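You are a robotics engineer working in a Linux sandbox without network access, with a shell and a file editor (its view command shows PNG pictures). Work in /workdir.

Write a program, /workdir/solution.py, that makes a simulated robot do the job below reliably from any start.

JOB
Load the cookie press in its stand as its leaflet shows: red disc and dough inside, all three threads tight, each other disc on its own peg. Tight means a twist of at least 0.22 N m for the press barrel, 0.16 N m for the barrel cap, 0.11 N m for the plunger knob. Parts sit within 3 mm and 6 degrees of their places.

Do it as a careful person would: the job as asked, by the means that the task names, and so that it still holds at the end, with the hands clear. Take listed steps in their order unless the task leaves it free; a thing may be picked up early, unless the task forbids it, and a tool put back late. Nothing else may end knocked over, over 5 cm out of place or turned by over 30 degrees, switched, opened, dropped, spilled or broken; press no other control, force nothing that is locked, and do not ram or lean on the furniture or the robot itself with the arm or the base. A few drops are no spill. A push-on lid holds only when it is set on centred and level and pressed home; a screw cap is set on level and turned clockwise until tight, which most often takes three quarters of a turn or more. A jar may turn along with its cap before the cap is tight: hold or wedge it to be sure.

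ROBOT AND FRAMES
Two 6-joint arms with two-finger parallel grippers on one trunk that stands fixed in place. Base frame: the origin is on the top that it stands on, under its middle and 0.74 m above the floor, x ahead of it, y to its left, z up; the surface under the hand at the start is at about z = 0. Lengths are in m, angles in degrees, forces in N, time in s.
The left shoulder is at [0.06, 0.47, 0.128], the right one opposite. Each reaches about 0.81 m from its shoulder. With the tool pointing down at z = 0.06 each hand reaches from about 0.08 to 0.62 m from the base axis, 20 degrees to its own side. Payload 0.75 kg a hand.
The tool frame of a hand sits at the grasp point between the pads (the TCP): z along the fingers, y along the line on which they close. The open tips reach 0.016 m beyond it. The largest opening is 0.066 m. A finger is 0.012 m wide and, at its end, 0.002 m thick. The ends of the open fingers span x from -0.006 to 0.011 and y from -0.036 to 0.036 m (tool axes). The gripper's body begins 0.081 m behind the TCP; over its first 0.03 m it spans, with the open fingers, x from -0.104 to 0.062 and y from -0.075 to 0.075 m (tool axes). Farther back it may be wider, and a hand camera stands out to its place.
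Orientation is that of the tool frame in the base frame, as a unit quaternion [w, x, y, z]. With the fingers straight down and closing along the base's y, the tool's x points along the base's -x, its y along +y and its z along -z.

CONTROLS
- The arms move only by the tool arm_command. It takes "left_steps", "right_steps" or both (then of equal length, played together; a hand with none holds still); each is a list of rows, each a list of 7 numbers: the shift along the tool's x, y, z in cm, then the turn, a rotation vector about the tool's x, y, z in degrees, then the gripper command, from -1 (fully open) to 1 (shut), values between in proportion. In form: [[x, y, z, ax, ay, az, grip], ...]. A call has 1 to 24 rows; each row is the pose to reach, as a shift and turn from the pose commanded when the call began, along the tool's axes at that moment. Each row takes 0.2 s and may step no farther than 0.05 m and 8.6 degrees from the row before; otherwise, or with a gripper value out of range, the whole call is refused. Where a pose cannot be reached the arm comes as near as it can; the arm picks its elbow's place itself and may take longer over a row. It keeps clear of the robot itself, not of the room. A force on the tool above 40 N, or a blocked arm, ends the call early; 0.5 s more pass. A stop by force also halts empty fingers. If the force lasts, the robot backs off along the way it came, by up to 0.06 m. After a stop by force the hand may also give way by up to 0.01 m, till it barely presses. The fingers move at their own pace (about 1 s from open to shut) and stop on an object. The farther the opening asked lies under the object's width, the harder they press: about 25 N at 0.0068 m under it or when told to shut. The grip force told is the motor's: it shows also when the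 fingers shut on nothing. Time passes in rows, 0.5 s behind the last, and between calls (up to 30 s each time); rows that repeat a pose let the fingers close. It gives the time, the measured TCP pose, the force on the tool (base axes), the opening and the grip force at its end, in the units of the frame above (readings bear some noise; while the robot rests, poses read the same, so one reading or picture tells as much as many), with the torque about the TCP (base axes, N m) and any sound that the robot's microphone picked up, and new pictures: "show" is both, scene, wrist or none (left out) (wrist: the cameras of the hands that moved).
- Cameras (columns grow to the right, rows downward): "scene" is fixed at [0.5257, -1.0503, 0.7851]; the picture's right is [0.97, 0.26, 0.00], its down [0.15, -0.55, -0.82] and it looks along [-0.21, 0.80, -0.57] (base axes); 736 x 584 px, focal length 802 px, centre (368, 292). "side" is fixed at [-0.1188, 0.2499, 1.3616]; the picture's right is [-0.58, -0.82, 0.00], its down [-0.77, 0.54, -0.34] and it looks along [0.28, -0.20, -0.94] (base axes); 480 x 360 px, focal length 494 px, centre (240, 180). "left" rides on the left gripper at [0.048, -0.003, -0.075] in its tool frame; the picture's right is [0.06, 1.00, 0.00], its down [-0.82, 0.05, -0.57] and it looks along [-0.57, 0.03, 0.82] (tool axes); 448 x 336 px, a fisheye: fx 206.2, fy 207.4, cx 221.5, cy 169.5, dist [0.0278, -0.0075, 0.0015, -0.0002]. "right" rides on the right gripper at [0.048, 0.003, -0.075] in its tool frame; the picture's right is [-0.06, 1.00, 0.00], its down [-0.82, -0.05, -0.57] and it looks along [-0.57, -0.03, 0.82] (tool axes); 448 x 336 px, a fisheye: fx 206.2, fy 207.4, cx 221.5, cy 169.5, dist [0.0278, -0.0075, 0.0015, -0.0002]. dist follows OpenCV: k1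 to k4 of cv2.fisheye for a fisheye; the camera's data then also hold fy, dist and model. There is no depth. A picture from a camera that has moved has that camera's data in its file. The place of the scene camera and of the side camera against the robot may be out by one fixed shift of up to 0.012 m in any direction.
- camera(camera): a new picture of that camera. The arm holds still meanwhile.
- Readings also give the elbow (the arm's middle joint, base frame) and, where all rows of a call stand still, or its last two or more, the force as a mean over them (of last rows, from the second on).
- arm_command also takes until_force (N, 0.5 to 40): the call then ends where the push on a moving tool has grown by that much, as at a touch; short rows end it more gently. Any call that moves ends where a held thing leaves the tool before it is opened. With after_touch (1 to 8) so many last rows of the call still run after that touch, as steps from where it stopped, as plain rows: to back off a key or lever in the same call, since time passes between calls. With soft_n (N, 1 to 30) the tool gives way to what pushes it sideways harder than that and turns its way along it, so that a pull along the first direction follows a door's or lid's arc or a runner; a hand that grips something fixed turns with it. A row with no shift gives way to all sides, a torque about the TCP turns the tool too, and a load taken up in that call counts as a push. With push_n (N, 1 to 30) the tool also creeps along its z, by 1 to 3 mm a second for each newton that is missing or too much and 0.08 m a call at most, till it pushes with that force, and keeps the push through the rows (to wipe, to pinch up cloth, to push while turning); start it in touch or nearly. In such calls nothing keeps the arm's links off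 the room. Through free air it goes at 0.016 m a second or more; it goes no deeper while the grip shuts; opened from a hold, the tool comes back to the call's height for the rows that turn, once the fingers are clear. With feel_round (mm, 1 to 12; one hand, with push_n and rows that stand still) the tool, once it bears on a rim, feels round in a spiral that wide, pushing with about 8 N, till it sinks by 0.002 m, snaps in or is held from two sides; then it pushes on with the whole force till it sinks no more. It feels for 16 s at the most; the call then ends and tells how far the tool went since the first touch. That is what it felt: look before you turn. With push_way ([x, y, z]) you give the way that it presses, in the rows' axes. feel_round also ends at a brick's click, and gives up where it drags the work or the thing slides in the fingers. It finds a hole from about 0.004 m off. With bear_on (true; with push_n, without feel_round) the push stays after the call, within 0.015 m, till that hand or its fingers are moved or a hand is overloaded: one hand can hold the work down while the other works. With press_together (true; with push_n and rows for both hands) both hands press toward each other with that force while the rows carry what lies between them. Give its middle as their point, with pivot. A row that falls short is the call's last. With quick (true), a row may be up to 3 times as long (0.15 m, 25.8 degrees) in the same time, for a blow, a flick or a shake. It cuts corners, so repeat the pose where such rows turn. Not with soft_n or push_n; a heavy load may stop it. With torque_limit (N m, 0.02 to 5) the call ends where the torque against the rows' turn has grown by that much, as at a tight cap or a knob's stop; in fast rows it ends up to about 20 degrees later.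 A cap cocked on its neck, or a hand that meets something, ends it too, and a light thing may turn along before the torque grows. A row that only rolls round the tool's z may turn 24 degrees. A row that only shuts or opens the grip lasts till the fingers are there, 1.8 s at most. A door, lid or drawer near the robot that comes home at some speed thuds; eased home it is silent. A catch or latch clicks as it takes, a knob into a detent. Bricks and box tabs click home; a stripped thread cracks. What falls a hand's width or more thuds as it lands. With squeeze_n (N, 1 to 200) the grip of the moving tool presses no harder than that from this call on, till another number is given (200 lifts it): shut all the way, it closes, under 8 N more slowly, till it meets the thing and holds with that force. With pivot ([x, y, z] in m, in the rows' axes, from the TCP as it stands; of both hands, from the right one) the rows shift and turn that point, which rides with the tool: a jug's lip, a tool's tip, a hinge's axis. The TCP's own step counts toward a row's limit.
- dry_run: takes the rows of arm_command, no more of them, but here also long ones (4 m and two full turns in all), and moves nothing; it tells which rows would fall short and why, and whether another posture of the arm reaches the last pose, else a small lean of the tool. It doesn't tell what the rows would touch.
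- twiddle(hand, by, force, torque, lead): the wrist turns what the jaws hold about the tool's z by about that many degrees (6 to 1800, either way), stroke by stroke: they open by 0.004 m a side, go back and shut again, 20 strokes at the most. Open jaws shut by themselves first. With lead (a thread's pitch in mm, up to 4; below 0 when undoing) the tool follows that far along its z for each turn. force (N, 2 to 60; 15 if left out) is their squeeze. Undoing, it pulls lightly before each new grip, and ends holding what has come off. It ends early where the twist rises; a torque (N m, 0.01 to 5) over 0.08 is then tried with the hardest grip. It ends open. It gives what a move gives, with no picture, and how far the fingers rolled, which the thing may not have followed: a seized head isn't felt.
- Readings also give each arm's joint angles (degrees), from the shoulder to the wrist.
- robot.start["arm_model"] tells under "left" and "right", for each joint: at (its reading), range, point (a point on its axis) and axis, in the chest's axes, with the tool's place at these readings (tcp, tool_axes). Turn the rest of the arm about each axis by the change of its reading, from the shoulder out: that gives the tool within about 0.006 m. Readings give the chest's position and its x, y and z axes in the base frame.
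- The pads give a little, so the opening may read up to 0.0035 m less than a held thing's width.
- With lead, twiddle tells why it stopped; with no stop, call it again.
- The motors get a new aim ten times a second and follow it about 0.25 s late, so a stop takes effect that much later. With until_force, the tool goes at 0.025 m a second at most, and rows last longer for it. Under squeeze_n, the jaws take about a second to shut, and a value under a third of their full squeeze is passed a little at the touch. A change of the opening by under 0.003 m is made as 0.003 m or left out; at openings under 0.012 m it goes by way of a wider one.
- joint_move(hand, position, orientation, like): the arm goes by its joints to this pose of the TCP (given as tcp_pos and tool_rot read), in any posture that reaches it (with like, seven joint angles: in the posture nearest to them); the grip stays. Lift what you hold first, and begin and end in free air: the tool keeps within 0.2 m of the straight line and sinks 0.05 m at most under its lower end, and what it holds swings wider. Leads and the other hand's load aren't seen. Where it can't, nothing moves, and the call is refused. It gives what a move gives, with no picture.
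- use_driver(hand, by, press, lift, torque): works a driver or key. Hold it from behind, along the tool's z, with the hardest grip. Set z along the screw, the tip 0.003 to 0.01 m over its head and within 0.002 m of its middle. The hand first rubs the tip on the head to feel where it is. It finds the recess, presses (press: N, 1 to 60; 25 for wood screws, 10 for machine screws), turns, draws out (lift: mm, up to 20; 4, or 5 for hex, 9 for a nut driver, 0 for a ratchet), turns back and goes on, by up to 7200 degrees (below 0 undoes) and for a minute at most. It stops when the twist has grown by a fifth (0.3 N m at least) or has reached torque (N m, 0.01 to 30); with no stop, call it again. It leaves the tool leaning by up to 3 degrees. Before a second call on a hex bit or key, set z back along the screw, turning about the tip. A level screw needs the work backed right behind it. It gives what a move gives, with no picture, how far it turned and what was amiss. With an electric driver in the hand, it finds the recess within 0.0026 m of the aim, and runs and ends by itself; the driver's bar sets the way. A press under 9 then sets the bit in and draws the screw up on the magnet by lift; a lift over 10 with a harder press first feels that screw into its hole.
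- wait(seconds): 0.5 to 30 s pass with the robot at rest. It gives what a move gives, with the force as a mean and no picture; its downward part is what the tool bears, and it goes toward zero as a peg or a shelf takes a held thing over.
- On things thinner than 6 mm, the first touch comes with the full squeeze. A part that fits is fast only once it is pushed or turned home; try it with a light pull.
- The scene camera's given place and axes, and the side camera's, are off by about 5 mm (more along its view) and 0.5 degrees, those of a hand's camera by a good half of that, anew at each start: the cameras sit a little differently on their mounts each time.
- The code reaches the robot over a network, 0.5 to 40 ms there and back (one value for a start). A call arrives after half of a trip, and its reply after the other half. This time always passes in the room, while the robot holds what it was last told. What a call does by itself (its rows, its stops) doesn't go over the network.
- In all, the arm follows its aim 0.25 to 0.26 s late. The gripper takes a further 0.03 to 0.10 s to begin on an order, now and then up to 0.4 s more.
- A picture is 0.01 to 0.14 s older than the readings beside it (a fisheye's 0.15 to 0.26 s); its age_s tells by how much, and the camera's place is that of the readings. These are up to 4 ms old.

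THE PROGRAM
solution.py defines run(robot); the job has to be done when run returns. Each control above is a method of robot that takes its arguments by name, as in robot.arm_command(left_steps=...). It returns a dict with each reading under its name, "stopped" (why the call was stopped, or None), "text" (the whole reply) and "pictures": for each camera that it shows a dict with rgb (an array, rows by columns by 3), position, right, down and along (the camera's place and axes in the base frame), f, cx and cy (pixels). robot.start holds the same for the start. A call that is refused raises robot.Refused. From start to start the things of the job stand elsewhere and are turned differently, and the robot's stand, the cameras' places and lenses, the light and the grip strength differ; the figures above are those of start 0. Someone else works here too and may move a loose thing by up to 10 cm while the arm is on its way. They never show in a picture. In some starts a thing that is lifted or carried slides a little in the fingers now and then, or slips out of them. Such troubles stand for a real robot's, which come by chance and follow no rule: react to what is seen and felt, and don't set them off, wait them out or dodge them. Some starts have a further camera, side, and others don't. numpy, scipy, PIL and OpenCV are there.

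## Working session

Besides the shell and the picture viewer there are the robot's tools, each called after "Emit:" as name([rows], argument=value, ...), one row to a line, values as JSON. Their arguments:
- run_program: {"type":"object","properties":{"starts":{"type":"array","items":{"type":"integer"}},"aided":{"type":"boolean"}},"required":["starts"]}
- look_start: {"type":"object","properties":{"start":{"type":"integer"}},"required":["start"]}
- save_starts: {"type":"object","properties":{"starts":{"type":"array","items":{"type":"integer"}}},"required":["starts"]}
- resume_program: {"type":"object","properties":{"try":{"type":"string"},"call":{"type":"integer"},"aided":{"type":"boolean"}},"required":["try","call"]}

Start 0 reads:
t: 0.0
left_tcp_pos: [0.3357, 0.1064, 0.2191]
left_tool_rot: [-0.004, 0.003, 1.0, 0.006]
left_wrist_force: [-0.1, -0.3, 0.3]
left_wrist_torque: [0.04, -0.01, 0.03]
left_finger_gap: 0.066
left_gripper_force: 0.0
left_joint angles: [52.8, 20.6, 0.0, 63.5, 0.0, 96.8, 52.5]
left_elbow: [0.1571, 0.3419, 0.3881]
right_tcp_pos: [0.3274, -0.1311, 0.2556]
right_tool_rot: [-0.004, -0.003, 1.0, -0.006]
right_wrist_force: [0.2, 0.0, -0.1]
right_wrist_torque: [0.02, 0.04, 0.01]
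right_finger_gap: 0.066
right_gripper_force: 0.1
right_joint angles: [51.7, 16.0, 0.0, 63.5, 0.0, 101.5, 51.4]
right_elbow: [0.1472, -0.3599, 0.3999]
chest position: [0.0, -0.0, 0.1281]
chest axes: [[1.0, 0.0004, 0.0], [-0.0004, 1.0, 0.0], [0.0, 0.0, 1.0]]
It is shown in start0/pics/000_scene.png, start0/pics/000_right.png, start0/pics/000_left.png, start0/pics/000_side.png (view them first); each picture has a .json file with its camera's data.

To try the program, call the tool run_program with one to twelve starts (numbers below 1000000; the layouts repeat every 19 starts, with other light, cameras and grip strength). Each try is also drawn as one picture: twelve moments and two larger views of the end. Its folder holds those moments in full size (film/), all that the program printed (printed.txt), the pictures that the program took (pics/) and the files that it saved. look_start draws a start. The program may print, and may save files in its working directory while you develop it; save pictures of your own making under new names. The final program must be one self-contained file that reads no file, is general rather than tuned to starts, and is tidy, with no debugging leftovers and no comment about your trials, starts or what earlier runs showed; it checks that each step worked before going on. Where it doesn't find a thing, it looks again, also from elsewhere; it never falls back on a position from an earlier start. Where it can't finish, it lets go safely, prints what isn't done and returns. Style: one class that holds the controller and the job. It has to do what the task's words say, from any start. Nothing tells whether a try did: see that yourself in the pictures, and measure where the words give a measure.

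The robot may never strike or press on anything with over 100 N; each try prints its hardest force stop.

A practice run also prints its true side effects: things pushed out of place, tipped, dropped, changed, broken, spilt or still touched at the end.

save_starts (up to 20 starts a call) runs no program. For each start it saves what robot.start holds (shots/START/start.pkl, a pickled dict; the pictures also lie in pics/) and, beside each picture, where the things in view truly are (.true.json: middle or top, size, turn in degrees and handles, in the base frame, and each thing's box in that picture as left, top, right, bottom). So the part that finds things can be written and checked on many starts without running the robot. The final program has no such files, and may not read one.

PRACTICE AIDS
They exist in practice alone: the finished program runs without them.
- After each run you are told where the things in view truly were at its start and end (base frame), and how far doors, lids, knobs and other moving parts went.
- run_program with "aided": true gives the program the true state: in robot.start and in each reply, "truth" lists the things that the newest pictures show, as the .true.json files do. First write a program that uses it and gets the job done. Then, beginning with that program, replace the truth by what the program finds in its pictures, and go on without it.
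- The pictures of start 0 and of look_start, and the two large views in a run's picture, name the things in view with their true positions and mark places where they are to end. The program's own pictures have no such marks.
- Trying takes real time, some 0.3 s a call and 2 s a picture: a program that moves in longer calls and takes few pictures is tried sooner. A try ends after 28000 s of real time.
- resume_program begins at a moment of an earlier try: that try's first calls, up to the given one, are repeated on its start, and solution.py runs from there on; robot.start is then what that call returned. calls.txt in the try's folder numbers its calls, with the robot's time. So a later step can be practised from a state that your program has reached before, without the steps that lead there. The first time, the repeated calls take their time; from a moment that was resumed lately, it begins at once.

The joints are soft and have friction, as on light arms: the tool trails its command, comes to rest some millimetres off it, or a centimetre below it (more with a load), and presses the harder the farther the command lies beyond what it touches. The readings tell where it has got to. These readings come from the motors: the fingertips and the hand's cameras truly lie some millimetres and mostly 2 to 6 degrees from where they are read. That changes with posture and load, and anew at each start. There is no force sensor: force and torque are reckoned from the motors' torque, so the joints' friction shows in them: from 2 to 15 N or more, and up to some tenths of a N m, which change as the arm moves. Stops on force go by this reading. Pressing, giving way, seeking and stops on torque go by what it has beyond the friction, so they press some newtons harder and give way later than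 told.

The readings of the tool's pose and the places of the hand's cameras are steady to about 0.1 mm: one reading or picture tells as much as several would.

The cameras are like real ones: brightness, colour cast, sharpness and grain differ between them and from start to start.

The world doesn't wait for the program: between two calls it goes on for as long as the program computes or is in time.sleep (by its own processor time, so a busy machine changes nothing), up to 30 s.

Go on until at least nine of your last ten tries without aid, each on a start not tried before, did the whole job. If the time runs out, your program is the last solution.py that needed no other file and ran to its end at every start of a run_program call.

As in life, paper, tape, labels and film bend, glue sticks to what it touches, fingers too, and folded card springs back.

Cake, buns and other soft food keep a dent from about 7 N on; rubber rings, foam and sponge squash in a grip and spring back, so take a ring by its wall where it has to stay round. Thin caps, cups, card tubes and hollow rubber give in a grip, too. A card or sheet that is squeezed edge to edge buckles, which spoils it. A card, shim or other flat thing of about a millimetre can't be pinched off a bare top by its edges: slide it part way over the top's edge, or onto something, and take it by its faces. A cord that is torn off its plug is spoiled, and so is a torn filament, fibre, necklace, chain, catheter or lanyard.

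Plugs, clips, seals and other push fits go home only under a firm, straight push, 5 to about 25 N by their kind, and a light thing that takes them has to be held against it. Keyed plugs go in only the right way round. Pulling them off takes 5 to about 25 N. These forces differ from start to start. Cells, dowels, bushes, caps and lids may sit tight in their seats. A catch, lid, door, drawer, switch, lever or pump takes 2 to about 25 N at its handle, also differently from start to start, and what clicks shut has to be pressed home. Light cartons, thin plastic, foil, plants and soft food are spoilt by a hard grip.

```bash
cd /workdir; ls -laR . | head -50; cat start0/pics/*.json; nproc; free -g; python3 -V; pip list 2>/dev/null
```

```text
.:
total 16
drwxr-xr-x  4 agent agent 4096 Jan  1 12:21 .
drwxr-xr-x 22 root  root  4096 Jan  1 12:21 ..
drwxr-xr-x  2 agent agent 4096 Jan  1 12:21 pics
drwxr-xr-x  3 agent agent 4096 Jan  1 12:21 start0

./pics:
total 8
drwxr-xr-x 2 agent agent 4096 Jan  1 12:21 .
drwxr-xr-x 4 agent agent 4096 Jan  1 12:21 ..

./start0:
total 12
drwxr-xr-x 3 agent agent 4096 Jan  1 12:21 .
drwxr-xr-x 4 agent agent 4096 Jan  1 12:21 ..
drwxr-xr-x 2 agent agent 4096 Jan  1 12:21 pics

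./start0/pics:
total 1280
drwxr-xr-x 2 agent agent   4096 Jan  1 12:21 .
drwxr-xr-x 3 agent agent   4096 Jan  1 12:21 ..
-rw-r--r-- 1 agent agent    273 Jan  1  1970 000_left.json
-rw-r--r-- 1 agent agent 222379 Jan  1  1970 000_left.png
-rw-r--r-- 1 agent agent    278 Jan  1  1970 000_right.json
-rw-r--r-- 1 agent agent 226892 Jan  1  1970 000_right.png
-rw-r--r-- 1 agent agent    194 Jan  1  1970 000_scene.json
-rw-r--r-- 1 agent agent 555226 Jan  1  1970 000_scene.png
-rw-r--r-- 1 agent agent    198 Jan  1  1970 000_side.json
-rw-r--r-- 1 agent agent 272588 Jan  1  1970 000_side.png
{"position": [0.289, 0.1038, 0.2958], "right": [-0.0528, 0.9985, 0.0131], "down": [0.8215, 0.0359, 0.569], "along": [0.5676, 0.0408, -0.8223], "f": 206.2, "cx": 221.5, "cy": 169.5, "fy": 207.4, "dist": [0.0278, -0.0075, 0.0015, -0.0002], "model": "fisheye", "age_s": 0.229}{"position": [0.2809, -0.1281, 0.3307], "right": [0.0566, 0.9983, -0.0122], "down": [0.8213, -0.0396, 0.5691], "along": [0.5677, -0.0422, -0.8221], "f": 206.2, "cx": 221.5, "cy": 169.5, "fy": 207.4, "dist": [0.0278, -0.0075, 0.0015, -0.0002], "model": "fisheye", "age_s": 0.205}{"position": [0.5257, -1.0503, 0.7851], "right": [0.966, 0.2584, 0.0], "down": [0.146, -0.5459, -0.825], "along": [-0.2132, 0.797, -0.5651], "f": 802.3, "cx": 368.0, "cy": 292.0, "age_s": 0.122}{"position": [-0.1188, 0.2499, 1.3616], "right": [-0.5783, -0.8159, 0.0], "down": [-0.767, 0.5436, -0.341], "along": [0.2782, -0.1972, -0.9401], "f": 494.5, "cx": 240.0, "cy": 180.0, "age_s": 0.092}2
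               total        used        free      shared  buff/cache   available
Mem:               3           0           3           0           0           3
Swap:              0           0           0
Python 3.13.15
```

View /workdir/start0/pics/000_scene.png

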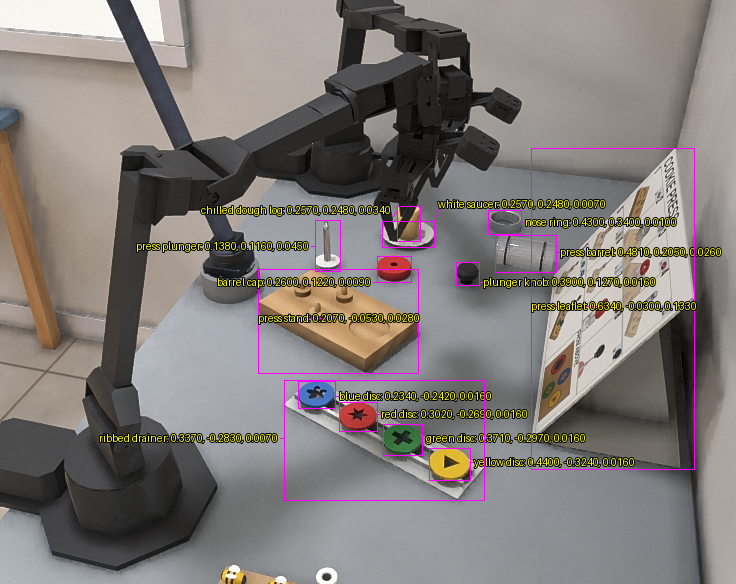

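View /workdir/start0/pics/000_right.png

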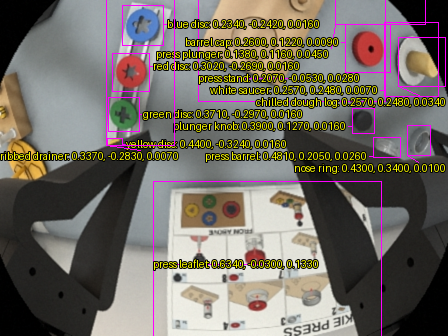

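View /workdir/start0/pics/000_left.png

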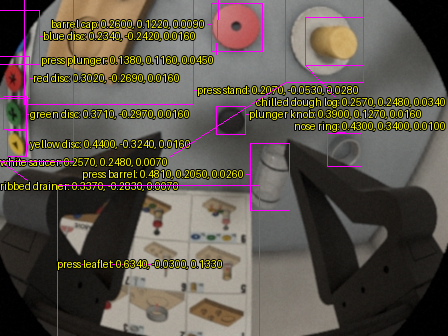

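View /workdir/start0/pics/000_side.png

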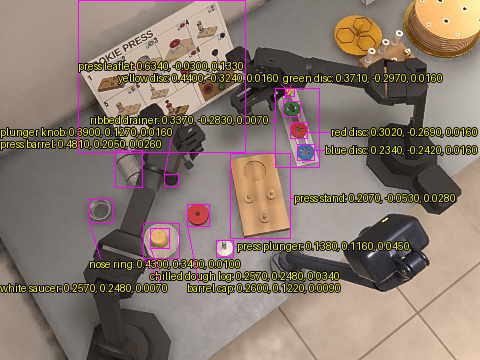

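Emit:
save_starts(starts=[0,1,2,3,4,5,6,7,8,9,10,11,12,13,14,15,16,17,18])

```text
shots/0: start.pkl, pics/000_scene.true.json, pics/000_right.true.json, pics/000_left.true.json, pics/000_side.true.json
shots/1: start.pkl, pics/000_scene.true.json, pics/000_right.true.json, pics/000_left.true.json, pics/000_side.true.json
shots/2: start.pkl, pics/000_scene.true.json, pics/000_right.true.json, pics/000_left.true.json, pics/000_side.true.json
shots/3: start.pkl, pics/000_scene.true.json, pics/000_right.true.json, pics/000_left.true.json, pics/000_side.true.json
shots/4: start.pkl, pics/000_scene.true.json, pics/000_right.true.json, pics/000_left.true.json, pics/000_side.true.json
shots/5: start.pkl, pics/000_scene.true.json, pics/000_right.true.json, pics/000_left.true.json, pics/000_side.true.json
shots/6: start.pkl, pics/000_scene.true.json, pics/000_right.true.json, pics/000_left.true.json, pics/000_side.true.json
shots/7: start.pkl, pics/000_scene.true.json, pics/000_right.true.json, pics/000_left.true.json, pics/000_side.true.json
shots/8: start.pkl, pics/000_scene.true.json, pics/000_right.true.json, pics/000_left.true.json, pics/000_side.true.json
shots/9: start.pkl, pics/000_scene.true.json, pics/000_right.true.json, pics/000_left.true.json, pics/000_side.true.json
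shots/10: start.pkl, pics/000_scene.true.json, pics/000_right.true.json, pics/000_left.true.json, pics/000_side.true.json
shots/11: start.pkl, pics/000_scene.true.json, pics/000_right.true.json, pics/000_left.true.json, pics/000_side.true.json
shots/12: start.pkl, pics/000_scene.true.json, pics/000_right.true.json, pics/000_left.true.json, pics/000_side.true.json
shots/13: start.pkl, pics/000_scene.true.json, pics/000_right.true.json, pics/000_left.true.json, pics/000_side.true.json
shots/14: start.pkl, pics/000_scene.true.json, pics/000_right.true.json, pics/000_left.true.json, pics/000_side.true.json
shots/15: start.pkl, pics/000_scene.true.json, pics/000_right.true.json, pics/000_left.true.json, pics/000_side.true.json
shots/16: start.pkl, pics/000_scene.true.json, pics/000_right.true.json, pics/000_left.true.json, pics/000_side.true.json
shots/17: start.pkl, pics/000_scene.true.json, pics/000_right.true.json, pics/000_left.true.json, pics/000_side.true.json
shots/18: start.pkl, pics/000_scene.true.json, pics/000_right.true.json, pics/000_left.true.json, pics/000_side.true.json
```

```bash
cd /workdir; ls -R shots | head -40; cat shots/0/pics/*scene*.true.json; python3 -c "
import numpy, scipy, cv2, PIL; print(numpy.__version__, scipy.__version__, cv2.__version__, PIL.__version__)"; python3 -c "import matplotlib; print(matplotlib.__version__)"; python3 -c "import mujoco"; python3 -c "import torch";python3 -c "import sklearn"; which gcc g++ cc
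```

```text
shots:
0
1
10
11
12
13
14
15
16
17
18
2
3
4
5
6
7
8
9

shots/0:
pics
start.pkl

shots/0/pics:
000_left.json
000_left.png
000_left.true.json
000_right.json
000_right.png
000_right.true.json
000_scene.json
000_scene.png
000_scene.true.json
000_side.json
000_side.png
000_side.true.json

shots/1:
{"time_s": 0.0, "things": [{"name": "press stand", "centre": [0.207, -0.053, 0.028], "size": [0.23, 0.13, 0.055], "yaw": 155.0, "tilt": 0, "foot_top_z": [0.0, 0.055], "box": [258, 269, 418, 373]}, {"name": "nose ring", "centre": [0.43, 0.34, 0.01], "size": [0.062, 0.062, 0.02], "yaw": -38.0, "tilt": 0, "foot_top_z": [0.0, 0.02], "box": [488, 210, 521, 234]}, {"name": "blue disc", "centre": [0.234, -0.242, 0.016], "size": [0.052, 0.052, 0.006], "yaw": -112.0, "tilt": 0, "foot_top_z": [0.013, 0.019], "box": [298, 381, 335, 408]}, {"name": "red disc", "centre": [0.302, -0.269, 0.016], "size": [0.052, 0.052, 0.006], "yaw": -112.0, "tilt": 0, "foot_top_z": [0.013, 0.019], "box": [339, 402, 377, 431]}, {"name": "green disc", "centre": [0.371, -0.297, 0.016], "size": [0.052, 0.052, 0.006], "yaw": -112.0, "tilt": 0, "foot_top_z": [0.013, 0.019], "box": [383, 424, 422, 455]}, {"name": "yellow disc", "centre": [0.44, -0.324, 0.016], "size": [0.052, 0.052, 0.006], "yaw": -112.0, "tilt": 0, "foot_top_z": [0.013, 0.019], "box": [429, 448, 470, 480]}, {"name": "chilled dough log", "centre": [0.257, 0.248, 0.034], "size": [0.043, 0.043, 0.06], "yaw": -75.0, "tilt": 0, "foot_top_z": [0.004, 0.064], "box": [397, 206, 420, 241]}, {"name": "press plunger", "centre": [0.138, 0.116, 0.045], "size": [0.046, 0.046, 0.09], "yaw": 68.0, "tilt": 0, "foot_top_z": [0.0, 0.09], "box": [315, 220, 340, 271]}, {"name": "press barrel", "centre": [0.481, 0.205, 0.026], "size": [0.053, 0.053, 0.1], "yaw":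 -3.0, "tilt": 90, "foot_top_z": [0.0, 0.053], "box": [495, 235, 556, 272]}, {"name": "barrel cap", "centre": [0.26, 0.122, 0.009], "size": [0.062, 0.062, 0.017], "yaw": 176.0, "tilt": 0, "foot_top_z": [0.0, 0.017], "box": [377, 256, 411, 282]}, {"name": "plunger knob", "centre": [0.39, 0.127, 0.016], "size": [0.04, 0.04, 0.031], "yaw": -73.0, "tilt": 0, "foot_top_z": [0.0, 0.031], "box": [456, 262, 479, 285]}, {"name": "white saucer", "centre": [0.257, 0.248, 0.007], "size": [0.1, 0.1, 0.013], "yaw": -75.0, "tilt": 0, "foot_top_z": [0.0, 0.013], "box": [382, 221, 434, 247]}, {"name": "ribbed drainer", "centre": [0.337, -0.283, 0.007], "size": [0.068, 0.29, 0.013], "yaw": -112.0, "tilt": 0, "foot_top_z": [0.0, 0.013], "box": [284, 380, 484, 500]}, {"name": "press leaflet", "centre": [0.634, -0.03, 0.133], "size": [0.42, 0.193, 0.265], "yaw": -90.0, "tilt": 0, "foot_top_z": [0.0, 0.265], "box": [531, 148, 694, 469]}]}2.3.5 1.16.1 4.12.0 12.3.0Traceback (most recent call last):
  File "<string>", line 1, in <module>
    import matplotlib; print(matplotlib.__version__)
    ^^^^^^^^^^^^^^^^^
ModuleNotFoundError: No module named 'matplotlib'
Traceback (most recent call last):
  File "<string>", line 1, in <module>
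    import torch
ModuleNotFoundError: No module named 'torch'
Traceback (most recent call last):
  File "<string>", line 1, in <module>
    import sklearn
ModuleNotFoundError: No module named 'sklearn'
which: no gcc in (/usr/local/sbin:/usr/local/bin:/usr/sbin:/usr/bin:/sbin:/bin)
which: no g++ in (/usr/local/sbin:/usr/local/bin:/usr/sbin:/usr/bin:/sbin:/bin)
which: no cc in (/usr/local/sbin:/usr/local/bin:/usr/sbin:/usr/bin:/sbin:/bin)
```

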